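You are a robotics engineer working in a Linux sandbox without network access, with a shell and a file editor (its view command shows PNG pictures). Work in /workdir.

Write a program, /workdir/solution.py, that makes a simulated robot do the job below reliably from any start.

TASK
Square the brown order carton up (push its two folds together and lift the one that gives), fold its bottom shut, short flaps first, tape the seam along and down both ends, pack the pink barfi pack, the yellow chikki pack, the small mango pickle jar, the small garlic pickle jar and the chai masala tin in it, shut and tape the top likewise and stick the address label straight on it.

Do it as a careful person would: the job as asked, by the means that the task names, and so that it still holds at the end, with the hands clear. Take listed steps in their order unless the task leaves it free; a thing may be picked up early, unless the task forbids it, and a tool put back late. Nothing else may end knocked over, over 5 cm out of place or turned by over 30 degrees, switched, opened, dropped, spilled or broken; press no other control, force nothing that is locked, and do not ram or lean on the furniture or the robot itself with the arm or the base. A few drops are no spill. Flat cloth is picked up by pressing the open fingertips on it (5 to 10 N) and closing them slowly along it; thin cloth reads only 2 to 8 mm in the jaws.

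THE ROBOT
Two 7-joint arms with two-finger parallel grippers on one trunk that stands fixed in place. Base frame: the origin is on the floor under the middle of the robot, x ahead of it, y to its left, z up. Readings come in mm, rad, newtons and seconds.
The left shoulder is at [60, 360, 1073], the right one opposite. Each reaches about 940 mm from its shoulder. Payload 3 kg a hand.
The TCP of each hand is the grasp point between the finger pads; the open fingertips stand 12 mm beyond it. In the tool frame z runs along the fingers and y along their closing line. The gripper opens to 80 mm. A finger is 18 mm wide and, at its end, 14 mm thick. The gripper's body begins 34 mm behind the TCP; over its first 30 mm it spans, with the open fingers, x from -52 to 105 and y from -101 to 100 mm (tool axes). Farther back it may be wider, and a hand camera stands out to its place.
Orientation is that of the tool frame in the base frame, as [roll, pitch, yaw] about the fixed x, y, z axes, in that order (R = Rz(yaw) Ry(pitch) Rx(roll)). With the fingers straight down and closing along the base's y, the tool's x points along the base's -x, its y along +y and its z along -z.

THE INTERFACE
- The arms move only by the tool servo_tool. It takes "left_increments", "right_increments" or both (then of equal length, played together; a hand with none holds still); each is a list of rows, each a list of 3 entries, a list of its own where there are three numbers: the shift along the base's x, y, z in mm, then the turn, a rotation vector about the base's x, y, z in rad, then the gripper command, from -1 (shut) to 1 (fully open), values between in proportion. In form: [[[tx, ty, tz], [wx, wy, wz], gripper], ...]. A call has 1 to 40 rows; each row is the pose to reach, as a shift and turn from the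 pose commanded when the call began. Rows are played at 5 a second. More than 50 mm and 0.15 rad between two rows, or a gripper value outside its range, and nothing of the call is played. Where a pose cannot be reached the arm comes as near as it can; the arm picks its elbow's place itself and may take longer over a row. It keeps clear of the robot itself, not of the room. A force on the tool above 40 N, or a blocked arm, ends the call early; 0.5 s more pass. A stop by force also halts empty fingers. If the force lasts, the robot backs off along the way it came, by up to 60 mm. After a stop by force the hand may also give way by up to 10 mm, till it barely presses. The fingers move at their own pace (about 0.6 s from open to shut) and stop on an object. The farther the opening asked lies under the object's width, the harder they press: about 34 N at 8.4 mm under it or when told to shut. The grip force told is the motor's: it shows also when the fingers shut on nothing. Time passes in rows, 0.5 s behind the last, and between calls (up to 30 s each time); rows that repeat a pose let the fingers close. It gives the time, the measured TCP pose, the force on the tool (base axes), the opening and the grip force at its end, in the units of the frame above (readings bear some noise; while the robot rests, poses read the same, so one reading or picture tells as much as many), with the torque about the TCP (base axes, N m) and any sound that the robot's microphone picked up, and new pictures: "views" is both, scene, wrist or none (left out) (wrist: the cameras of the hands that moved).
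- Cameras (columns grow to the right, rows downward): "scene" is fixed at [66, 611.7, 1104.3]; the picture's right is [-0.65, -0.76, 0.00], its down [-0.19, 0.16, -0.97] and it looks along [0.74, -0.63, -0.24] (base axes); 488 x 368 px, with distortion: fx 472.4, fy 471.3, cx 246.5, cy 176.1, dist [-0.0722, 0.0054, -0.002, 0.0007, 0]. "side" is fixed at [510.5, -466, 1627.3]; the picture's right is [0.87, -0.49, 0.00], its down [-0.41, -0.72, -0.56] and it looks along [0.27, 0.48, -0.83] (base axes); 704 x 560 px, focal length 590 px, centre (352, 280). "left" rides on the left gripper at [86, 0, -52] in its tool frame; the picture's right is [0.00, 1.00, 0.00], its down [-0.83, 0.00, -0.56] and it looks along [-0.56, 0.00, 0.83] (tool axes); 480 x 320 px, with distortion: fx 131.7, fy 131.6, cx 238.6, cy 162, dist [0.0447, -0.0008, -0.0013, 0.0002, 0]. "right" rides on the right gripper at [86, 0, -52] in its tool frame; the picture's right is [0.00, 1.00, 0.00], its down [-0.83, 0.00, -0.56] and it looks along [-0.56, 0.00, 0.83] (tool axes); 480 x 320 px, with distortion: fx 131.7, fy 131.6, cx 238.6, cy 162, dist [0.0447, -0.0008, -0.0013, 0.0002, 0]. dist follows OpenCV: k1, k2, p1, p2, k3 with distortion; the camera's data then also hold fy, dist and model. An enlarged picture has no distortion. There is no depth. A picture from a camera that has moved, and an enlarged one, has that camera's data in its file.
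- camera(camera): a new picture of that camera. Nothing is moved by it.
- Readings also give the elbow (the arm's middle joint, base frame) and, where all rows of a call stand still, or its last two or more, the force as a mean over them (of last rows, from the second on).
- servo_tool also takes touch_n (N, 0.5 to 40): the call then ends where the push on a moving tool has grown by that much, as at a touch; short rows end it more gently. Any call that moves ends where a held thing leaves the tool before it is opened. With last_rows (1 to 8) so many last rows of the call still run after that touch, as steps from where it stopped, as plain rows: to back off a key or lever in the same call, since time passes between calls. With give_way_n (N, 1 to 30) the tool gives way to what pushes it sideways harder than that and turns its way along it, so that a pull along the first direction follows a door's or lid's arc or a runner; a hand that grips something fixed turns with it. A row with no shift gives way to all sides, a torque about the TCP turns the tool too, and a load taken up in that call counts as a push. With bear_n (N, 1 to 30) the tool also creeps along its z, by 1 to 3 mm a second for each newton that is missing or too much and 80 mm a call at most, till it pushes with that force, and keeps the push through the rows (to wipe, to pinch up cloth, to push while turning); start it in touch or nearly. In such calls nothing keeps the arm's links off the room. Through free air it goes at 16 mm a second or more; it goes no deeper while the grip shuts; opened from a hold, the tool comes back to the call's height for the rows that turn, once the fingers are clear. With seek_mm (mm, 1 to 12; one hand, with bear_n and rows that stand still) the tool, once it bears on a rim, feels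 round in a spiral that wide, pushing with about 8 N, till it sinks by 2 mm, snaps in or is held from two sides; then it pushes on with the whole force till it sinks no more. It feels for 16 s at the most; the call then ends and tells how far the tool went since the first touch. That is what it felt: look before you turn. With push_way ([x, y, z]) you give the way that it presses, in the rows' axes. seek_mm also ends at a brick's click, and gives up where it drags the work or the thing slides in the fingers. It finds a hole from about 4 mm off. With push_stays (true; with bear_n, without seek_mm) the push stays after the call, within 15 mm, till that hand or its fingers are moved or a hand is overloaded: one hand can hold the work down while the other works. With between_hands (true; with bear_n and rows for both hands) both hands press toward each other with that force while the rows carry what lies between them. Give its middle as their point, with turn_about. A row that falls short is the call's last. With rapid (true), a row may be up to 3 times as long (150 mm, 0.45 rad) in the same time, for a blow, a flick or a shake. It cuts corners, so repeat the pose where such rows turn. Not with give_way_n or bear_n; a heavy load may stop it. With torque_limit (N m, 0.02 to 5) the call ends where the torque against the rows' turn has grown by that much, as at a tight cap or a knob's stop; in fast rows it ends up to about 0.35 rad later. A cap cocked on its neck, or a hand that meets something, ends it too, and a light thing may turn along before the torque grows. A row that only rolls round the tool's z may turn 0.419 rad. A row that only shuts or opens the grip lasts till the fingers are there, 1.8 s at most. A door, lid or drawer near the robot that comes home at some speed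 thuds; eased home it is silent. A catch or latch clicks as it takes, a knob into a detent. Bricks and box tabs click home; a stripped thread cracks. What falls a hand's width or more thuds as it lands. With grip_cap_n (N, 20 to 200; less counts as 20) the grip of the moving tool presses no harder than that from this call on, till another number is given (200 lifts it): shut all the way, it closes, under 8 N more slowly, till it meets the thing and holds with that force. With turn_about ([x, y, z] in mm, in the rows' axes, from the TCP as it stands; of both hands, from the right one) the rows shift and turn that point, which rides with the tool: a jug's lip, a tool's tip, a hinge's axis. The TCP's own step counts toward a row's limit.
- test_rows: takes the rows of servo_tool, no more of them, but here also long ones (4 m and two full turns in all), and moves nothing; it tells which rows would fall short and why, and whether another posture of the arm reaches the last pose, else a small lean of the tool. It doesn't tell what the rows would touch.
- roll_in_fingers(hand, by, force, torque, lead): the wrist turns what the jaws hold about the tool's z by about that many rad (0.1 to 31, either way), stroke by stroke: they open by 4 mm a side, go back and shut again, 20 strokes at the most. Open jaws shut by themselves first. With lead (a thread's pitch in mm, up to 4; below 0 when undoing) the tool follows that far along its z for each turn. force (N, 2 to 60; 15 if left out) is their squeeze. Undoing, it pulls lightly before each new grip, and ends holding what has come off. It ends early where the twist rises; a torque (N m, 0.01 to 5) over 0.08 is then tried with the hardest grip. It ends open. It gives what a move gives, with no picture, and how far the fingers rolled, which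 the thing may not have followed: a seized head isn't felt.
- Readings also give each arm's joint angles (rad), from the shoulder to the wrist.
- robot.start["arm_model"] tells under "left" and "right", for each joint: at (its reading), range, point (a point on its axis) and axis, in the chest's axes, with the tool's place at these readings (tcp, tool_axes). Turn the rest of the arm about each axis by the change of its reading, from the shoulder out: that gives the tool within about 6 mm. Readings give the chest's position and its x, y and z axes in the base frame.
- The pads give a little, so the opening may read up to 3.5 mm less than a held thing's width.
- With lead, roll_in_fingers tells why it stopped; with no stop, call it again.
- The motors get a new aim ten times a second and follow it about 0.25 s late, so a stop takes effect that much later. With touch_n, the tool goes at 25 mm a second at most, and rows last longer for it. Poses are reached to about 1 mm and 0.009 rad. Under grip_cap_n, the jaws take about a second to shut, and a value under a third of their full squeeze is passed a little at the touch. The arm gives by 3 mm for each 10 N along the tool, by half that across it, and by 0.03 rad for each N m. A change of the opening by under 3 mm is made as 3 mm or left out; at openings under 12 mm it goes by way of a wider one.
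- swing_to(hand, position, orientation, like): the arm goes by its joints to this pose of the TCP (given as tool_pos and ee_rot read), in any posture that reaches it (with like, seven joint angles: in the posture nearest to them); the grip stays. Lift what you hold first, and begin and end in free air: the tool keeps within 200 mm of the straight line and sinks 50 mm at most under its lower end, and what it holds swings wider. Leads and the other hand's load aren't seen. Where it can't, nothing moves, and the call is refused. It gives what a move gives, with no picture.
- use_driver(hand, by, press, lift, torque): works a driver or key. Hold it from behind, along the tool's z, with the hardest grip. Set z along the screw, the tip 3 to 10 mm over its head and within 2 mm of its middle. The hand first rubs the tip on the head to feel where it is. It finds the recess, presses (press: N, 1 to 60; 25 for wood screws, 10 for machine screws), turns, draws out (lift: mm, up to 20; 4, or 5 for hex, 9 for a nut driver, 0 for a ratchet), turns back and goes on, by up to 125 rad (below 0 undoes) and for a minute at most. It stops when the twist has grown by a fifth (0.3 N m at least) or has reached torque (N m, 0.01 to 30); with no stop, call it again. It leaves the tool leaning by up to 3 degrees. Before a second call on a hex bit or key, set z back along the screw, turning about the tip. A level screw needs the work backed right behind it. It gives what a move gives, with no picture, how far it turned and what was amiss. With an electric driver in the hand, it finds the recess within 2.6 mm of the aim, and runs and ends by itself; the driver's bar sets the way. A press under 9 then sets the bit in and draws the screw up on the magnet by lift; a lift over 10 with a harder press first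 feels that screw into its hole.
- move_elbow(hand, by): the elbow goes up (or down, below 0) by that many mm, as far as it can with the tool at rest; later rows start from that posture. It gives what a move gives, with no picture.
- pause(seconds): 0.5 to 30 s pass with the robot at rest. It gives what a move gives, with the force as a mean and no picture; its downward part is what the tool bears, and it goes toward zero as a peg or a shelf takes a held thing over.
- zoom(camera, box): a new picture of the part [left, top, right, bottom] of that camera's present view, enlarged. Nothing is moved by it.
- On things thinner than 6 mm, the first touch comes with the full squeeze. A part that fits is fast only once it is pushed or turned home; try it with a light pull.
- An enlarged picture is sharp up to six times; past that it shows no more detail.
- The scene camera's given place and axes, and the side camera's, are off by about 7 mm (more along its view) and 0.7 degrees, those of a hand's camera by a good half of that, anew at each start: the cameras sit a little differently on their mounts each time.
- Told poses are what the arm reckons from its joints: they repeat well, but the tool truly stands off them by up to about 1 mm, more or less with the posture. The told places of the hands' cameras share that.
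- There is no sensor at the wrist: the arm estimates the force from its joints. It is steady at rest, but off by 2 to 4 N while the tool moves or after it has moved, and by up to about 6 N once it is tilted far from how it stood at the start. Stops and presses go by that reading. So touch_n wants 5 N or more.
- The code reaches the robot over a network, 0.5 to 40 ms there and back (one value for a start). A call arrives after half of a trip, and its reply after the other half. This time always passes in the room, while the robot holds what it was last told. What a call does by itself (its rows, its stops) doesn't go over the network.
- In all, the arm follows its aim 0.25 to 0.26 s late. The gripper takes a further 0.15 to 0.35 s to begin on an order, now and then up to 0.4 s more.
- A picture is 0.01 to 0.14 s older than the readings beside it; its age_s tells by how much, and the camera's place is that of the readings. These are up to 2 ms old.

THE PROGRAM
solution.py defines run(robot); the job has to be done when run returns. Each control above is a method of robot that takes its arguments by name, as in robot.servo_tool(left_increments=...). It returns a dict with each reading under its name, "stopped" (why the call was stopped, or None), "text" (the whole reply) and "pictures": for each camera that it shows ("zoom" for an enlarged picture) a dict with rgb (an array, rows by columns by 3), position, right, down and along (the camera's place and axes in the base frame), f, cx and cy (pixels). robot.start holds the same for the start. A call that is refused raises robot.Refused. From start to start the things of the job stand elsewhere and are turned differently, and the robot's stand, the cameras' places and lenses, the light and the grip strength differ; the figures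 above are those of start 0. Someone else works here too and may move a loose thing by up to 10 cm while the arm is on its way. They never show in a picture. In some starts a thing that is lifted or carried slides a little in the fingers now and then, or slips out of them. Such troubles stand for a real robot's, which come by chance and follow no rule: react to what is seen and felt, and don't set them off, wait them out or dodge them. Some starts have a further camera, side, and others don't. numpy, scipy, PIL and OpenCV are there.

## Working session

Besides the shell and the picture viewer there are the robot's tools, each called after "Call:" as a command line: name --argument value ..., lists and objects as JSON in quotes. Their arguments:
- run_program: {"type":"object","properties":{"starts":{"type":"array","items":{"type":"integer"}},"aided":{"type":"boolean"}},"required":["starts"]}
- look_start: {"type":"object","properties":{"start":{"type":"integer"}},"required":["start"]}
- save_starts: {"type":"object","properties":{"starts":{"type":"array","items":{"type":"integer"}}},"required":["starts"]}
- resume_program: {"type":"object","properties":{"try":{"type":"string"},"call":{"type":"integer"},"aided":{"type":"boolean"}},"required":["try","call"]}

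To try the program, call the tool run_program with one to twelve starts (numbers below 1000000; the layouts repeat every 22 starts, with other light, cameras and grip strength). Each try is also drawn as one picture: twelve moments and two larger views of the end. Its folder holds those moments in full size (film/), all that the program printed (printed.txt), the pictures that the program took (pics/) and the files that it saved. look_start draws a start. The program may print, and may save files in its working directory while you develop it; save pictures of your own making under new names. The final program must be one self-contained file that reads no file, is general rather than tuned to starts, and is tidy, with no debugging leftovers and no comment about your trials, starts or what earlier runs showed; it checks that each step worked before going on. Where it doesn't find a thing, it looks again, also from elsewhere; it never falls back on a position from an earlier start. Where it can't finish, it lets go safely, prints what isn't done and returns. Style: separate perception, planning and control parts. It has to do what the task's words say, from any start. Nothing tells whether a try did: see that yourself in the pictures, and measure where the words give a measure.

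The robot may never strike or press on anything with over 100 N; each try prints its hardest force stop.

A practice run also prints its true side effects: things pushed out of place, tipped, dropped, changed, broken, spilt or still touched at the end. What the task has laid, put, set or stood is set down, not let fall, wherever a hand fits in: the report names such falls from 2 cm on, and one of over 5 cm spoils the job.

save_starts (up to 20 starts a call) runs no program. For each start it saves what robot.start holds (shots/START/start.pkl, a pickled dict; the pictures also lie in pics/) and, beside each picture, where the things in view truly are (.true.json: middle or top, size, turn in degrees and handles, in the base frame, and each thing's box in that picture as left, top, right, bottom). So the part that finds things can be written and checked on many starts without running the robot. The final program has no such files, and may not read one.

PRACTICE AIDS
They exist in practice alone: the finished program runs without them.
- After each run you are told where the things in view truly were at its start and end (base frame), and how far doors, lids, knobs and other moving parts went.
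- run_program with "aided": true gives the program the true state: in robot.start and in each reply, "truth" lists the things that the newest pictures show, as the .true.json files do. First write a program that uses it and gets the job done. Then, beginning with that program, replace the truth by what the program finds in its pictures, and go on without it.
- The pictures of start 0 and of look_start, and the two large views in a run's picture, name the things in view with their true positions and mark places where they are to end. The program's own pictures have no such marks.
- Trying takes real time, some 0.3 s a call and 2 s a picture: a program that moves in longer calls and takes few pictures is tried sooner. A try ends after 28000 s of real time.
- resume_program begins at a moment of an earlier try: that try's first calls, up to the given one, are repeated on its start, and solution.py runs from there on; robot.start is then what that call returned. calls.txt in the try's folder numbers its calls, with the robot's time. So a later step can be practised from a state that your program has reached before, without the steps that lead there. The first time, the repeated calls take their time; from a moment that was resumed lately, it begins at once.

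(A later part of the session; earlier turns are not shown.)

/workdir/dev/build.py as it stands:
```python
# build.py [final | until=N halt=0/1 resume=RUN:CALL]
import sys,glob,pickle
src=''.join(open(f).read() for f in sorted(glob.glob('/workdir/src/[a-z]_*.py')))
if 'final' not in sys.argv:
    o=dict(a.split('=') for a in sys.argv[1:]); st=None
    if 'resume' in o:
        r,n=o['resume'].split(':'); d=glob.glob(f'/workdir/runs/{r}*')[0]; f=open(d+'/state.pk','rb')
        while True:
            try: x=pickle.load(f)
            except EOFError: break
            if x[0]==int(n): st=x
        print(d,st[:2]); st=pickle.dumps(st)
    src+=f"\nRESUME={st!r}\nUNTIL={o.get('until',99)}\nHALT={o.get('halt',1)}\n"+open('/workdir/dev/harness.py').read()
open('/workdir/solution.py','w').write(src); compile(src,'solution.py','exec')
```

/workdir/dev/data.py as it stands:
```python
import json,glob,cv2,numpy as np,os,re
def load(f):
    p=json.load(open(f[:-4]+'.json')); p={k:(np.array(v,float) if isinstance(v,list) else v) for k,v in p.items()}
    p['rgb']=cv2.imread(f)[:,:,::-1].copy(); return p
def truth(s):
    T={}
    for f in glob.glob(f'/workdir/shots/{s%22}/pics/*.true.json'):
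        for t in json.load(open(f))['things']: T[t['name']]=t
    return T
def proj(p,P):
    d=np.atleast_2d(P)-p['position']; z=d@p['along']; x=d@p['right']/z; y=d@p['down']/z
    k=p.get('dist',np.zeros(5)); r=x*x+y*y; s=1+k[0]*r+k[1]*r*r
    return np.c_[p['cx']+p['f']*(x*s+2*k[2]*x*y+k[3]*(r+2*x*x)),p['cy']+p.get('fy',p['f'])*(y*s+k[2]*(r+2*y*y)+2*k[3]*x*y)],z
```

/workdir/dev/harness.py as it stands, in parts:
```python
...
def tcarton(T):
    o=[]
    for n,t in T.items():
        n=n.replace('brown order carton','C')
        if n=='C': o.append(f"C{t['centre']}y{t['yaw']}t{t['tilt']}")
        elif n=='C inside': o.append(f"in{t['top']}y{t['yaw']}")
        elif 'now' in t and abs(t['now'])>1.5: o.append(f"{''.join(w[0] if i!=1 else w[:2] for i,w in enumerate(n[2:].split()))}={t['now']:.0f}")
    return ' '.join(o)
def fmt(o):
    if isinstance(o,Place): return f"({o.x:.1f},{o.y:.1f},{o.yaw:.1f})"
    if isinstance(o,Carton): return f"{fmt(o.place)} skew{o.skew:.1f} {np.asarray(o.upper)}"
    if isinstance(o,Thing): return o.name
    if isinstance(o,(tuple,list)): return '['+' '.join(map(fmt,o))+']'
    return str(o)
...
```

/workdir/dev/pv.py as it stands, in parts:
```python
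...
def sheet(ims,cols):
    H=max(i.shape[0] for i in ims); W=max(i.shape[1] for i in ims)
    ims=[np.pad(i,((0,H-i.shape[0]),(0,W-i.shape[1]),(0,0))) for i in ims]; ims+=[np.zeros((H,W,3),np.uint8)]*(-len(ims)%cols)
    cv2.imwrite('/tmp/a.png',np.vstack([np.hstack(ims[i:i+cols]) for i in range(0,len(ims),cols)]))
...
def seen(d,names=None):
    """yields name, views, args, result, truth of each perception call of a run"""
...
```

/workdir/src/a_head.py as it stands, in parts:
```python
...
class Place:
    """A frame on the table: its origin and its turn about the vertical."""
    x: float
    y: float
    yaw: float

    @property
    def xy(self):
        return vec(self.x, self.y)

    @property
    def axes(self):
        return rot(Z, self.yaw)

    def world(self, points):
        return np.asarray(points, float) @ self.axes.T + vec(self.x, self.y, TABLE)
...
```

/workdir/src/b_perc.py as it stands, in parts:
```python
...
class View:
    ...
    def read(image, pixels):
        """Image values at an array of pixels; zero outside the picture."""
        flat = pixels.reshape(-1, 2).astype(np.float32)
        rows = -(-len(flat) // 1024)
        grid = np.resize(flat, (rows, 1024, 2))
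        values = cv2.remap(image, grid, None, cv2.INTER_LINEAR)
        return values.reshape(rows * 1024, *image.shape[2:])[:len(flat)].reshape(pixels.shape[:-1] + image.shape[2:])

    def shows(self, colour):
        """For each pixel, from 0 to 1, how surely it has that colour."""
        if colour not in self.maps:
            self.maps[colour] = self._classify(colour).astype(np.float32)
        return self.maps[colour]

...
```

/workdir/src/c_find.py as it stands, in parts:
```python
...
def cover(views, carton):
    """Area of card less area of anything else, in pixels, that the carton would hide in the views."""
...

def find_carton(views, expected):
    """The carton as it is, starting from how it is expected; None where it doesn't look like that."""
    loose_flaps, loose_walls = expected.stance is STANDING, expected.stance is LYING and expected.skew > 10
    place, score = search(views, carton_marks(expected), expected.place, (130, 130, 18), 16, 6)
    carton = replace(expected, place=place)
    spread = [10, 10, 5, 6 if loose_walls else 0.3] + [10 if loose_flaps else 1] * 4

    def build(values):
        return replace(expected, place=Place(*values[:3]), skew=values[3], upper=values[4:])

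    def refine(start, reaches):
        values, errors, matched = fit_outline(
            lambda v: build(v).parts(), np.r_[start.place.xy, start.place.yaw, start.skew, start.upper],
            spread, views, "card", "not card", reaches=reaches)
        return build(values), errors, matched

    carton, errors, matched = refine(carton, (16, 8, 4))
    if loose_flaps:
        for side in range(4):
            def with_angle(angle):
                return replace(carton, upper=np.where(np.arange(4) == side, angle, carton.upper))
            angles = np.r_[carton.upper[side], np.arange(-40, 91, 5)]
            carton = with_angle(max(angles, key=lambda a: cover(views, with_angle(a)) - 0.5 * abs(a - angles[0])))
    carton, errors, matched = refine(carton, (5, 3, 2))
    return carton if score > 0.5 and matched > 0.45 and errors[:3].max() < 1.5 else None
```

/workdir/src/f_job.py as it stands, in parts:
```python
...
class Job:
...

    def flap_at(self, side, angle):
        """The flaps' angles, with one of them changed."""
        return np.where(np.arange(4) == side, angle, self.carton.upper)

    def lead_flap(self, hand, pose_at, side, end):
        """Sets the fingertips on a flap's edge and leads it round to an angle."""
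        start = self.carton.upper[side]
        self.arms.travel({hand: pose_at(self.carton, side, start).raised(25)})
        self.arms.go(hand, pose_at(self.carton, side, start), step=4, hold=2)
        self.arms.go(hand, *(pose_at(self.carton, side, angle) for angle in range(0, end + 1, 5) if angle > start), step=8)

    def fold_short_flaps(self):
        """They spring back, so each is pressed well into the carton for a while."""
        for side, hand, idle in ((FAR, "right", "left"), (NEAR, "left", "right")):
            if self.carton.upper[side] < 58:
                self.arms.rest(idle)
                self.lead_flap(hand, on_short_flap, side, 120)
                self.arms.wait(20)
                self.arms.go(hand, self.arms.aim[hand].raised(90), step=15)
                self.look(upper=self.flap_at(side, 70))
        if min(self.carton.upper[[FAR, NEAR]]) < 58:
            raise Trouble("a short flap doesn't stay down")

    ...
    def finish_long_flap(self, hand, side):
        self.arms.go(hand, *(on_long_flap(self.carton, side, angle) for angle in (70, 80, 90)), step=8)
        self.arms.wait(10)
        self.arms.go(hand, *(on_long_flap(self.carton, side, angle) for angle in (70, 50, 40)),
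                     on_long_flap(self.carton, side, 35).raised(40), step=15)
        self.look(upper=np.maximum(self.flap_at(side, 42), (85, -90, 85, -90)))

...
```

View /tmp/a.png

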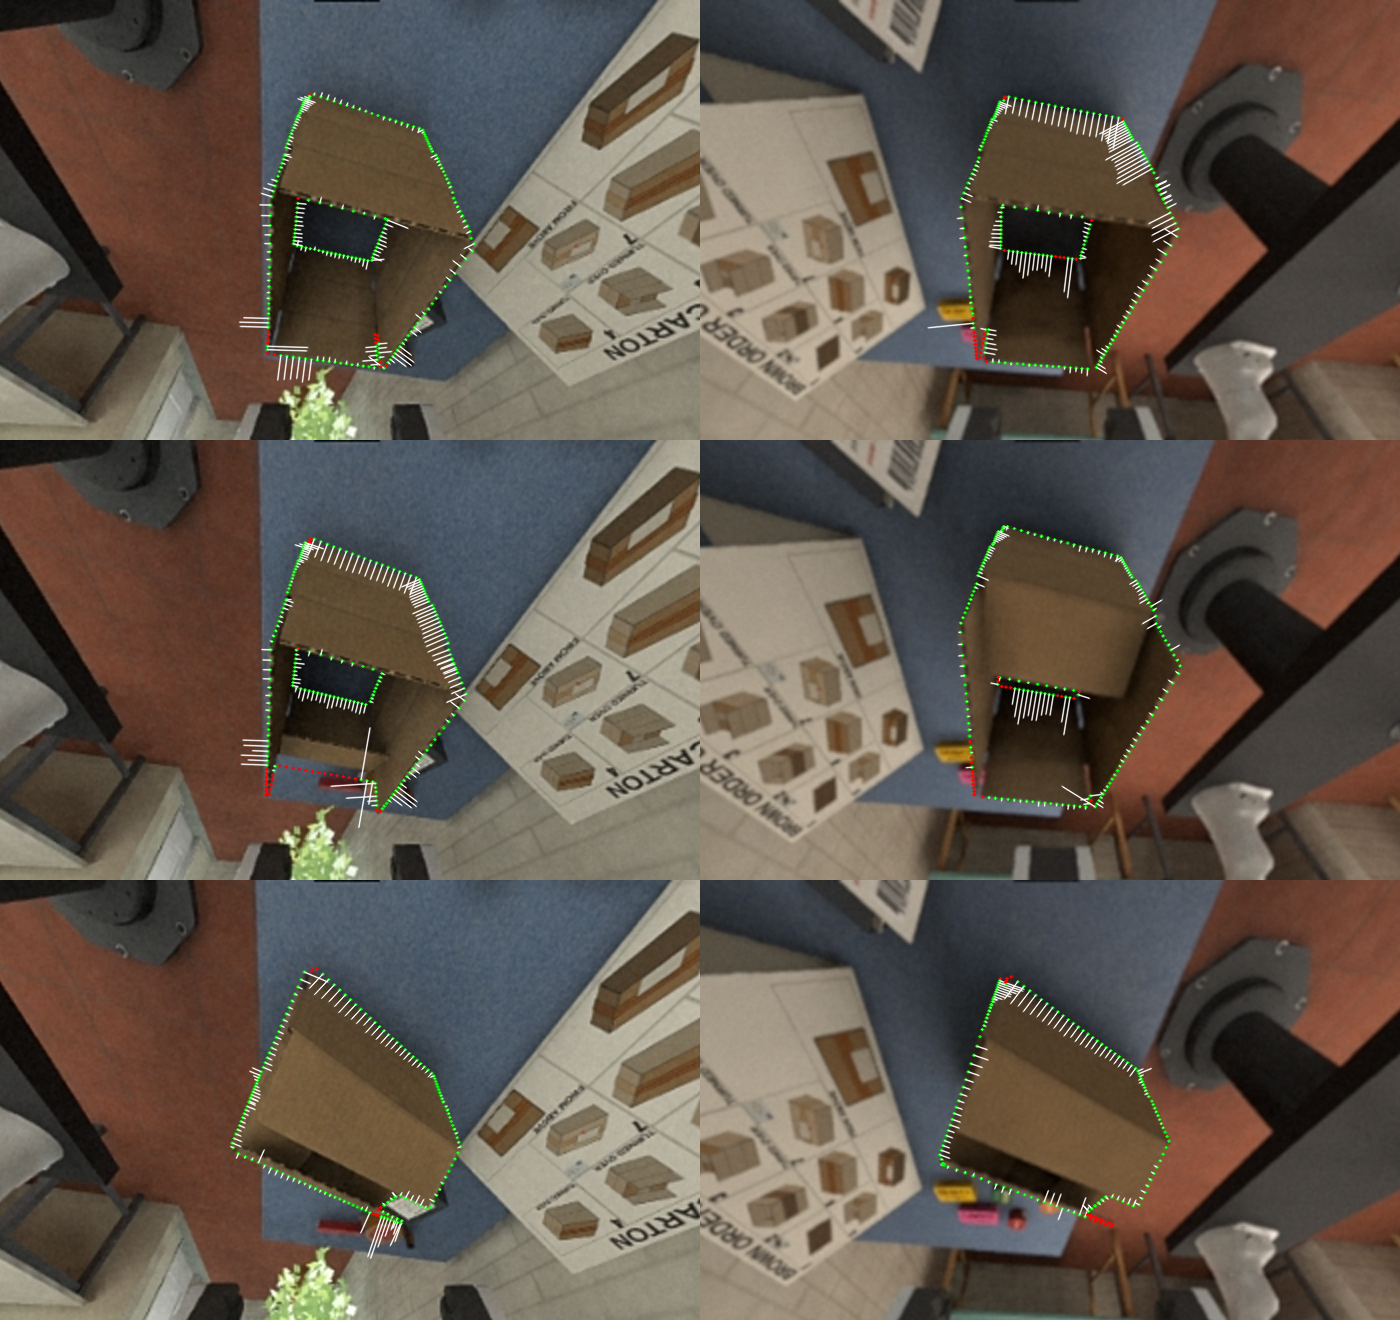

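```bash
cd /workdir/dev; cat > v2.py <<'P'
from pv import *
import sys
d=glob.glob(f'/workdir/runs/{sys.argv[1]}*')[0]; want=[int(x) for x in sys.argv[2].split(',')]; ims=[]
for name,views,a,r,T in seen(d,['find_carton']):
    if views[0].call in want:
        for v in views:
            im=(np.clip(v.rgb/255,0,1)**.6*255)[:,:,::-1]; m=np.dstack([v.shows('table'),v.shows('card'),v.shows('floor')])*255
            for x in(im,m): ims.append(cv2.resize(x.astype(np.uint8)[20:215,130:340],None,fx=1.8,fy=1.8))
        v=views[1]; print(v.rgb[135:175:8,235].tolist(),v.tint[135:175:8,235].round(2).tolist())
sheet(ims,4)
P
python3 v2.py 063_start0 64,74
```

```text
[[25.0, 15.0, 7.0], [32.0, 22.0, 12.0], [41.0, 30.0, 19.0], [53.0, 41.0, 27.0], [73.0, 57.0, 39.0]] [[0.33000001311302185, -0.49000000953674316], [0.25999999046325684, -0.4099999964237213], [0.2199999988079071, -0.33000001311302185], [0.17000000178813934, -0.3100000023841858], [0.1599999964237213, -0.2800000011920929]]
[[14.0, 8.0, 3.0], [23.0, 15.0, 7.0], [39.0, 28.0, 15.0], [136.0, 103.0, 69.0], [142.0, 126.0, 129.0]] [[0.3199999928474426, -0.36000001430511475], [0.25999999046325684, -0.4399999976158142], [0.2199999988079071, -0.4000000059604645], [0.20000000298023224, -0.30000001192092896], [0.05000000074505806, 0.09000000357627869]]
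```

View /tmp/a.png

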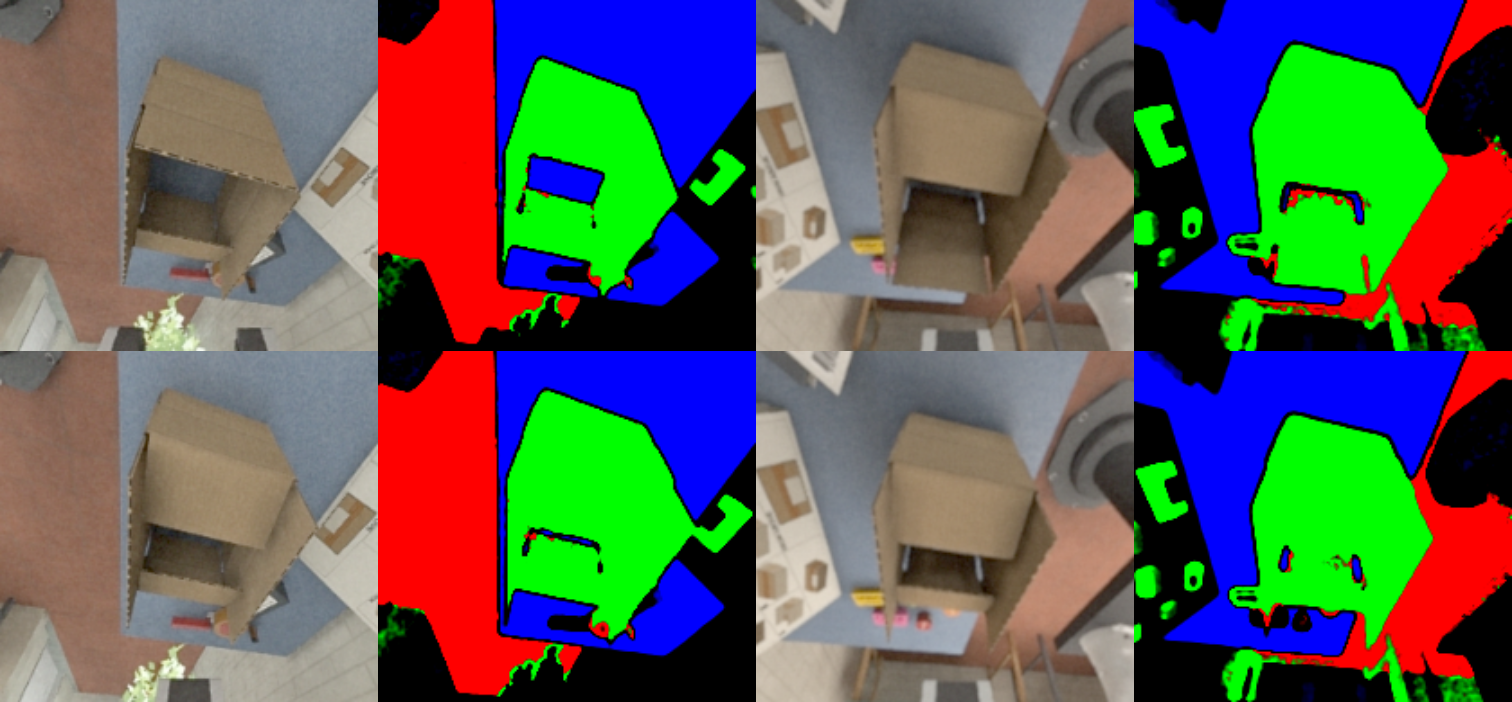

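```bash
cd /workdir/src; python3 - <<'P'
s=open('c_find.py').read()
a=s.index("    carton, errors, matched = refine(carton, (16, 8, 4))")
s=s[:a]+'''    for reaches in ((16, 8, 4), (5, 3, 2)):
        carton, errors, matched = refine(carton, reaches)
        carton = swing_flaps(views, carton) if loose_flaps else carton
    return carton if score > 0.5 and matched > 0.45 and errors[:3].max() < 1.5 else None
'''
s=s.replace('''def find_carton(''','''def swing_flaps(views, carton):
    """The carton with each upper flap at the angle at which it covers the card in the views best."""
    for side in range(4):
        angles = np.r_[carton.upper[side], np.arange(-40, 91, 5)]
        scores = [cover(views, carton.with_flap(side, angle)) - abs(angle - angles[0]) for angle in angles]
        carton = carton.with_flap(side, angles[np.argmax(scores)])
    return carton


def find_carton(''')
open('c_find.py','w').write(s)
s=open('a_head.py').read()
s=s.replace('''    @property
    def middle(self):''','''    def with_flap(self, side, angle):
        return replace(self, upper=np.where(np.arange(4) == side, angle, self.upper))

    @property
    def middle(self):''')
open('a_head.py','w').write(s)
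s=open('f_job.py').read()
a=s.index("    def flap_at("); b=s.index("    def lead_flap(")
s=s[:a]+s[b:]
s=s.replace("self.flap_at(side, 70)","self.carton.with_flap(side, 70).upper").replace("self.flap_at(side, 42)","self.carton.with_flap(side, 48).upper")
s=s.replace("< 58","< 45")
open('f_job.py','w').write(s)
P
cd ../dev; cat > v3.py <<'P'
from pv import *
import sys
for d in sorted(sum((glob.glob(f'/workdir/runs/{r}*') for r in sys.argv[1:]),[])):
  for name,views,a,r,T in seen(d,['find_carton']):
    print(views[0].call,fmt(find_carton(views,a[0])),tcarton(T))
P
python3 v3.py 063_start0; python3 build.py
```

```text
25 (660.6,-65.4,-0.0) skew1.7 [ 0.9 -0.5  0.  -1.4] C[660.0, 21.0, 742.0]y-90.0t0 in[616.0, 21.0, 828.0]y-90.0 bwa=178 lwa=2 rwa=2
44 (661.2,-95.4,0.0) skew88.9 [ 1.7  1.   0.8 -0.8] C[661.0, -94.0, 742.0]y-90.0t0 in[616.0, -94.0, 828.0]y-90.0 bwa=91 rwa=89 lwa=89
54 (688.1,-68.0,-90.0) skew89.5 [ 2.4  0.  -0.9  5. ] C[602.0, -65.0, 876.0]y-90.0t90 in[689.0, -64.0, 921.0]y-90.0 rwa=89 lwa=89 bwa=91
64 (687.5,-79.7,-90.7) skew92.1 [65.   0.2  1.4  0.5] C[600.0, -76.0, 876.0]y-90.0t90 in[687.0, -76.0, 921.0]y-90.0 rbof=70 rwa=88 lwa=88 bwa=92
74 (690.5,-68.3,-89.6) skew93.1 [55.   0.4 65.   0. ] C[603.0, -65.0, 876.0]y-89.0t90 in[690.0, -65.0, 921.0]y-89.0 lbof=70 rbof=70 rwa=88 lwa=88 bwa=92
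85 (689.9,-63.0,-20.8) skew91.4 [65.5  0.  65.8  5. ] C[657.0, -143.0, 876.0]y-20.0t90 in[687.0, -61.0, 921.0]y-20.0 lbof=70 rbof=70 bwa=92 lwa=88 rwa=88
99 (688.2,-61.9,-21.1) skew90.9 [85.  47.2 85.   0. ] C[655.0, -142.0, 876.0]y-20.0t90 in[686.0, -61.0, 921.0]y-20.0 bbof=51 lbof=86 rbof=89 bwa=92 lwa=88 rwa=88
110 (686.4,-61.8,-21.5) skew89.8 [87.6 50.  84.9 50. ] C[656.0, -142.0, 876.0]y-21.0t90 in[686.0, -61.0, 921.0]y-21.0 fbof=51 bbof=49 lbof=88 rbof=88 bwa=90 lwa=90 rwa=90
```

Call:
run_program --starts '[0,2,5,11]' --aided true

```text
start 0: the program ran to its end; ended at 328 s after 121 calls; force stops 0; side effects: order carton back bottom is still touched; order carton front bottom is still touched; picture: runs/064_start0/film.png
truly, at the start (base frame, mm): brown order carton middle [666.0, 41.0, 742.0], turned -91.0 degrees; pink barfi pack middle [820.0, 323.0, 758.0], turned 4.0 degrees; brown order carton inside top [622.0, 42.0, 828.0], turned -91.0 degrees; yellow chikki pack middle [874.0, 240.0, 755.0], turned 12.0 degrees; small mango pickle jar middle [638.0, 236.0, 761.0], turned -77.0 degrees; small garlic pickle jar middle [715.0, 328.0, 761.0], turned -95.0 degrees; chai masala tin middle [759.0, 214.0, 761.0], turned -94.0 degrees; address label middle [885.0, -272.0, 815.0], turned -120.0 degrees; brown order carton back bottom flap middle [569.0, -127.0, 752.0], turned to 0.0 degrees (shut 90.0, open 0.0); brown order carton right bottom flap middle [572.0, -162.0, 745.0], turned to -0.0 degrees (shut 90.0, open 0.0); brown order carton back wall middle [663.0, -129.0, 752.0], turned to 178.0 degrees (shut 90.0, open 0.0); brown order carton front bottom flap middle [573.0, 43.0, 742.0], turned to 0.0 degrees (shut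 90.0, open 0.0); brown order carton right wall middle [662.0, -164.0, 745.0], turned to 2.0 degrees (shut 90.0, open 0.0); brown order carton left bottom flap middle [577.0, 78.0, 749.0], turned to 0.0 degrees (shut 90.0, open 0.0); brown order carton left wall middle [667.0, 76.0, 749.0], turned to 2.0 degrees (shut 90.0, open 0.0); brown order carton back top flap middle [757.0, -131.0, 752.0], turned to 0.0 degrees (shut 90.0, open 0.0)
truly, at the end (base frame, mm): brown order carton middle [658.0, -143.0, 876.0], turned -21.0 degrees; pink barfi pack middle [820.0, 323.0, 758.0], turned 4.0 degrees; brown order carton inside top [689.0, -62.0, 921.0], turned -21.0 degrees; yellow chikki pack middle [874.0, 240.0, 755.0], turned 12.0 degrees; small mango pickle jar middle [638.0, 236.0, 761.0], turned -77.0 degrees; small garlic pickle jar middle [715.0, 328.0, 761.0], turned -95.0 degrees; chai masala tin middle [759.0, 214.0, 761.0], turned -94.0 degrees; address label middle [885.0, -272.0, 815.0], turned -120.0 degrees; brown order carton left bottom flap middle [616.0, -34.0, 923.0], turned to 90.0 degrees (shut 90.0, open 0.0); brown order carton left wall middle [576.0, -18.0, 876.0], turned to 89.7 degrees (shut 90.0, open 0.0); brown order carton back bottom flap middle [705.0, -21.0, 927.0], turned to 90.3 degrees (shut 90.0, open 0.0); brown order carton front bottom flap middle [674.0, -103.0, 927.0], turned to 90.3 degrees (shut 90.0, open 0.0); brown order carton back wall middle [721.0, 19.0, 876.0], turned to 90.3 degrees (shut 90.0, open 0.0); brown order carton right bottom flap middle [763.0, -90.0, 923.0], turned to 90.0 degrees (shut 90.0, open 0.0); brown order carton left top flap middle [576.0, -18.0, 786.0], turned to -0.0 degrees (shut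 90.0, open 0.0); brown order carton back top flap middle [721.0, 19.0, 783.0], turned to 0.7 degrees (shut 90.0, open 0.0)
truly, parts that move: brown order carton back bottom flap turns from 90 (shut) to 0 (open) degrees: 0 at the start, 0 to 90.3 on the way, 90.3 at the end; brown order carton right bottom flap turns from 90 (shut) to 0 (open) degrees: -0 at the start, -0 to 116 on the way, 90 at the end; brown order carton back wall turns from 90 (shut) to 0 (open) degrees: 178 at the start, 47.3 to 178 on the way, 90.3 at the end; brown order carton front bottom flap turns from 90 (shut) to 0 (open) degrees: 0 at the start, 0 to 90.3 on the way, 90.3 at the end; brown order carton right wall turns from 90 (shut) to 0 (open) degrees: 2 at the start, 2 to 132.7 on the way, 89.6 at the end; brown order carton left bottom flap turns from 90 (shut) to 0 (open) degrees: 0 at the start, 0 to 116.3 on the way, 90 at the end; brown order carton left wall turns from 90 (shut) to 0 (open) degrees: 2 at the start, 2 to 132.7 on the way, 89.7 at the end; brown order carton back top flap turns from 90 (shut) to 0 (open) degrees: 0 at the start, -1.2 to 4.5 on the way, 0.7 at the end
TROUBLE tape the bottom 121 a pose is out of reach

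start 2: the program ran to its end; ended at 313 s after 111 calls; force stops 0; side effects: none; picture: runs/064_start2/film.png
truly, at the start (base frame, mm): brown order carton middle [708.0, 62.0, 742.0], turned -93.0 degrees; pink barfi pack middle [826.0, 364.0, 758.0], turned 16.0 degrees; brown order carton inside top [663.0, 65.0, 828.0], turned -93.0 degrees; yellow chikki pack middle [858.0, 217.0, 755.0], turned -12.0 degrees; small mango pickle jar middle [622.0, 236.0, 761.0], turned -106.0 degrees; small garlic pickle jar middle [623.0, 368.0, 761.0], turned -58.0 degrees; chai masala tin middle [757.0, 238.0, 761.0], turned -115.0 degrees; address label middle [748.0, -311.0, 815.0], turned -86.0 degrees; brown order carton right wall middle [697.0, -143.0, 745.0], turned to 2.0 degrees (shut 90.0, open 0.0); brown order carton back wall middle [699.0, -107.0, 752.0], turned to 178.0 degrees (shut 90.0, open 0.0); brown order carton right bottom flap middle [607.0, -138.0, 745.0], turned to -0.0 degrees (shut 90.0, open 0.0); brown order carton back bottom flap middle [605.0, -103.0, 752.0], turned to 0.0 degrees (shut 90.0, open 0.0); label feeder middle [774.0, -309.0, 777.0], turned -86.0 degrees; brown order carton back top flap middle [793.0, -112.0, 752.0], turned to 0.0 degrees (shut 90.0, open 0.0); brown order carton left bottom flap middle [620.0, 102.0, 749.0], turned to 0.0 degrees (shut 90.0, open 0.0); brown order carton front bottom flap middle [614.0, 67.0, 742.0], turned to 0.0 degrees (shut 90.0, open 0.0)
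truly, at the end (base frame, mm): brown order carton middle [660.0, -142.0, 876.0], turned -20.0 degrees; pink barfi pack middle [826.0, 364.0, 758.0], turned 16.0 degrees; brown order carton inside top [691.0, -61.0, 921.0], turned -20.0 degrees; yellow chikki pack middle [858.0, 217.0, 755.0], turned -12.0 degrees; small mango pickle jar middle [622.0, 236.0, 761.0], turned -106.0 degrees; small garlic pickle jar middle [623.0, 368.0, 761.0], turned -58.0 degrees; chai masala tin middle [757.0, 238.0, 761.0], turned -115.0 degrees; address label middle [748.0, -311.0, 815.0], turned -86.0 degrees; brown order carton front bottom flap middle [662.0, -137.0, 970.0], turned to 7.2 degrees (shut 90.0, open 0.0); brown order carton back bottom flap middle [712.0, -11.0, 955.0], turned to 49.1 degrees (shut 90.0, open 0.0); brown order carton left bottom flap middle [618.0, -34.0, 926.0], turned to 86.4 degrees (shut 90.0, open 0.0); brown order carton right bottom flap middle [766.0, -88.0, 925.0], turned to 88.0 degrees (shut 90.0, open 0.0); brown order carton back wall middle [724.0, 20.0, 876.0], turned to 91.0 degrees (shut 90.0, open 0.0); brown order carton left wall middle [578.0, -19.0, 876.0], turned to 89.0 degrees (shut 90.0, open 0.0); brown order carton right wall middle [806.0, -104.0, 876.0], turned to 89.0 degrees (shut 90.0, open 0.0); brown order carton front top flap middle [660.0, -142.0, 783.0], turned to -0.1 degrees (shut 90.0, open 0.0)
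truly, parts that move: brown order carton right wall turns from 90 (shut) to 0 (open) degrees: 2 at the start, 2 to 132.7 on the way, 89 at the end; brown order carton back wall turns from 90 (shut) to 0 (open) degrees: 178 at the start, 47.3 to 178 on the way, 91 at the end; brown order carton right bottom flap turns from 90 (shut) to 0 (open) degrees: -0 at the start, -0 to 115.6 on the way, 88 at the end; brown order carton back bottom flap turns from 90 (shut) to 0 (open) degrees: 0 at the start, -0.1 to 88.4 on the way, 49.1 at the end; brown order carton back top flap turns from 90 (shut) to 0 (open) degrees: 0 at the start, 0 to 5.4 on the way, 0.8 at the end; brown order carton left bottom flap turns from 90 (shut) to 0 (open) degrees: 0 at the start, 0 to 116.8 on the way, 86.4 at the end; brown order carton front bottom flap turns from 90 (shut) to 0 (open) degrees: 0 at the start, -0.3 to 7.2 on the way, 7.2 at the end; brown order carton left wall turns from 90 (shut) to 0 (open) degrees: 2 at the start, 2 to 132.7 on the way, 89 at the end
TROUBLE fold the bottom's long flaps 111 a long flap doesn't stay over the short ones

start 5: the program ran to its end; ended at 308 s after 111 calls; force stops 0; side effects: none; picture: runs/064_start5/film.png
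truly, at the start (base frame, mm): brown order carton middle [722.0, 62.0, 742.0], turned -87.0 degrees; pink barfi pack middle [788.0, 357.0, 758.0], turned 7.0 degrees; brown order carton inside top [678.0, 60.0, 828.0], turned -87.0 degrees; yellow chikki pack middle [899.0, 223.0, 755.0], turned -20.0 degrees; small mango pickle jar middle [659.0, 239.0, 761.0], turned -73.0 degrees; small garlic pickle jar middle [633.0, 341.0, 761.0], turned -88.0 degrees; chai masala tin middle [750.0, 252.0, 761.0], turned -93.0 degrees; address label middle [911.0, -274.0, 815.0], turned -82.0 degrees; brown order carton back bottom flap middle [637.0, -113.0, 752.0], turned to 0.0 degrees (shut 90.0, open 0.0); brown order carton right bottom flap middle [642.0, -147.0, 745.0], turned to -0.0 degrees (shut 90.0, open 0.0); brown order carton back wall middle [730.0, -108.0, 752.0], turned to 178.0 degrees (shut 90.0, open 0.0); brown order carton right wall middle [732.0, -143.0, 745.0], turned to 2.0 degrees (shut 90.0, open 0.0); brown order carton front bottom flap middle [628.0, 57.0, 742.0], turned to 0.0 degrees (shut 90.0, open 0.0); brown order carton left bottom flap middle [630.0, 92.0, 749.0], turned to 0.0 degrees (shut 90.0, open 0.0); brown order carton back top flap middle [824.0, -103.0, 752.0], turned to 0.0 degrees (shut 90.0, open 0.0); brown order carton right top flap middle [822.0, -139.0, 745.0], turned to -0.0 degrees (shut 90.0, open 0.0)
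truly, at the end (base frame, mm): brown order carton middle [660.0, -139.0, 876.0], turned -21.0 degrees; pink barfi pack middle [788.0, 357.0, 758.0], turned 7.0 degrees; brown order carton inside top [691.0, -58.0, 921.0], turned -21.0 degrees; yellow chikki pack middle [899.0, 223.0, 755.0], turned -20.0 degrees; small mango pickle jar middle [659.0, 239.0, 761.0], turned -73.0 degrees; small garlic pickle jar middle [633.0, 341.0, 761.0], turned -88.0 degrees; chai masala tin middle [750.0, 252.0, 761.0], turned -93.0 degrees; address label middle [911.0, -274.0, 815.0], turned -82.0 degrees; brown order carton front bottom flap middle [662.0, -134.0, 970.0], turned to 6.5 degrees (shut 90.0, open 0.0); brown order carton back bottom flap middle [713.0, -9.0, 955.0], turned to 50.0 degrees (shut 90.0, open 0.0); brown order carton left bottom flap middle [619.0, -31.0, 926.0], turned to 86.4 degrees (shut 90.0, open 0.0); brown order carton right bottom flap middle [766.0, -86.0, 925.0], turned to 88.2 degrees (shut 90.0, open 0.0); brown order carton back wall middle [725.0, 22.0, 876.0], turned to 91.1 degrees (shut 90.0, open 0.0); brown order carton left wall middle [579.0, -15.0, 876.0], turned to 88.9 degrees (shut 90.0, open 0.0); brown order carton right wall middle [806.0, -102.0, 876.0], turned to 88.9 degrees (shut 90.0, open 0.0); brown order carton front top flap middle [660.0, -139.0, 783.0], turned to -0.2 degrees (shut 90.0, open 0.0)
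truly, parts that move: brown order carton back bottom flap turns from 90 (shut) to 0 (open) degrees: 0 at the start, 0 to 89.1 on the way, 50 at the end; brown order carton right bottom flap turns from 90 (shut) to 0 (open) degrees: -0 at the start, -0 to 114.9 on the way, 88.2 at the end; brown order carton back wall turns from 90 (shut) to 0 (open) degrees: 178 at the start, 47.2 to 178 on the way, 91.1 at the end; brown order carton right wall turns from 90 (shut) to 0 (open) degrees: 2 at the start, 2 to 132.8 on the way, 88.9 at the end; brown order carton front bottom flap turns from 90 (shut) to 0 (open) degrees: 0 at the start, -0.1 to 6.5 on the way, 6.5 at the end; brown order carton left bottom flap turns from 90 (shut) to 0 (open) degrees: 0 at the start, 0 to 117.2 on the way, 86.4 at the end; brown order carton back top flap turns from 90 (shut) to 0 (open) degrees: 0 at the start, -1.4 to 4 on the way, 0.9 at the end; brown order carton right top flap turns from 90 (shut) to 0 (open) degrees: -0 at the start, -0 to -0 on the way, 0 at the end
TROUBLE fold the bottom's long flaps 111 a long flap doesn't stay over the short ones

start 11: the program ran to its end; ended at 310 s after 111 calls; force stops 0; side effects: none; picture: runs/064_start11/film.png
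truly, at the start (base frame, mm): brown order carton middle [696.0, 47.0, 742.0], turned -92.0 degrees; pink barfi pack middle [760.0, 356.0, 758.0], turned 24.0 degrees; brown order carton inside top [651.0, 49.0, 828.0], turned -92.0 degrees; yellow chikki pack middle [857.0, 216.0, 755.0], turned 0.0 degrees; small mango pickle jar middle [651.0, 247.0, 761.0], turned -72.0 degrees; small garlic pickle jar middle [603.0, 350.0, 761.0], turned -116.0 degrees; chai masala tin middle [763.0, 227.0, 761.0], turned -79.0 degrees; address label middle [799.0, -324.0, 815.0], turned -89.0 degrees; brown order carton back wall middle [689.0, -122.0, 752.0], turned to 178.0 degrees (shut 90.0, open 0.0); brown order carton back bottom flap middle [595.0, -118.0, 752.0], turned to 0.0 degrees (shut 90.0, open 0.0); brown order carton right bottom flap middle [597.0, -154.0, 745.0], turned to -0.0 degrees (shut 90.0, open 0.0); brown order carton back top flap middle [782.0, -126.0, 752.0], turned to 0.0 degrees (shut 90.0, open 0.0); brown order carton left bottom flap middle [607.0, 86.0, 749.0], turned to 0.0 degrees (shut 90.0, open 0.0); brown order carton front bottom flap middle [602.0, 51.0, 742.0], turned to 0.0 degrees (shut 90.0, open 0.0); brown order carton left wall middle [697.0, 82.0, 749.0], turned to 2.0 degrees (shut 90.0, open 0.0); label feeder middle [825.0, -323.0, 777.0], turned -89.0 degrees
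truly, at the end (base frame, mm): brown order carton middle [660.0, -140.0, 876.0], turned -21.0 degrees; pink barfi pack middle [760.0, 356.0, 758.0], turned 24.0 degrees; brown order carton inside top [690.0, -59.0, 921.0], turned -21.0 degrees; yellow chikki pack middle [857.0, 216.0, 755.0], turned 0.0 degrees; small mango pickle jar middle [651.0, 247.0, 761.0], turned -72.0 degrees; small garlic pickle jar middle [603.0, 350.0, 761.0], turned -116.0 degrees; chai masala tin middle [763.0, 227.0, 761.0], turned -79.0 degrees; address label middle [799.0, -324.0, 815.0], turned -89.0 degrees; brown order carton front bottom flap middle [662.0, -135.0, 970.0], turned to 6.9 degrees (shut 90.0, open 0.0); brown order carton back bottom flap middle [712.0, -9.0, 956.0], turned to 48.9 degrees (shut 90.0, open 0.0); brown order carton left bottom flap middle [618.0, -32.0, 926.0], turned to 86.4 degrees (shut 90.0, open 0.0); brown order carton right bottom flap middle [766.0, -87.0, 925.0], turned to 88.0 degrees (shut 90.0, open 0.0); brown order carton back wall middle [724.0, 21.0, 876.0], turned to 91.1 degrees (shut 90.0, open 0.0); brown order carton left wall middle [578.0, -16.0, 876.0], turned to 88.9 degrees (shut 90.0, open 0.0); brown order carton right wall middle [806.0, -102.0, 876.0], turned to 88.9 degrees (shut 90.0, open 0.0); brown order carton front top flap middle [660.0, -140.0, 783.0], turned to -0.3 degrees (shut 90.0, open 0.0)
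truly, parts that move: brown order carton back wall turns from 90 (shut) to 0 (open) degrees: 178 at the start, 47.5 to 178 on the way, 91.1 at the end; brown order carton back bottom flap turns from 90 (shut) to 0 (open) degrees: 0 at the start, 0 to 88.1 on the way, 48.9 at the end; brown order carton right bottom flap turns from 90 (shut) to 0 (open) degrees: -0 at the start, -0 to 115.6 on the way, 88 at the end; brown order carton back top flap turns from 90 (shut) to 0 (open) degrees: 0 at the start, -0.8 to 4.1 on the way, 0.9 at the end; brown order carton left bottom flap turns from 90 (shut) to 0 (open) degrees: 0 at the start, 0 to 116 on the way, 86.4 at the end; brown order carton front bottom flap turns from 90 (shut) to 0 (open) degrees: 0 at the start, 0 to 6.9 on the way, 6.9 at the end; brown order carton left wall turns from 90 (shut) to 0 (open) degrees: 2 at the start, 2 to 132.5 on the way, 88.9 at the end; brown order carton front top flap turns from 90 (shut) to 0 (open) degrees: 0 at the start, -0.3 to 4.1 on the way, -0.3 at the end
TROUBLE fold the bottom's long flaps 111 a long flap doesn't stay over the short ones
```

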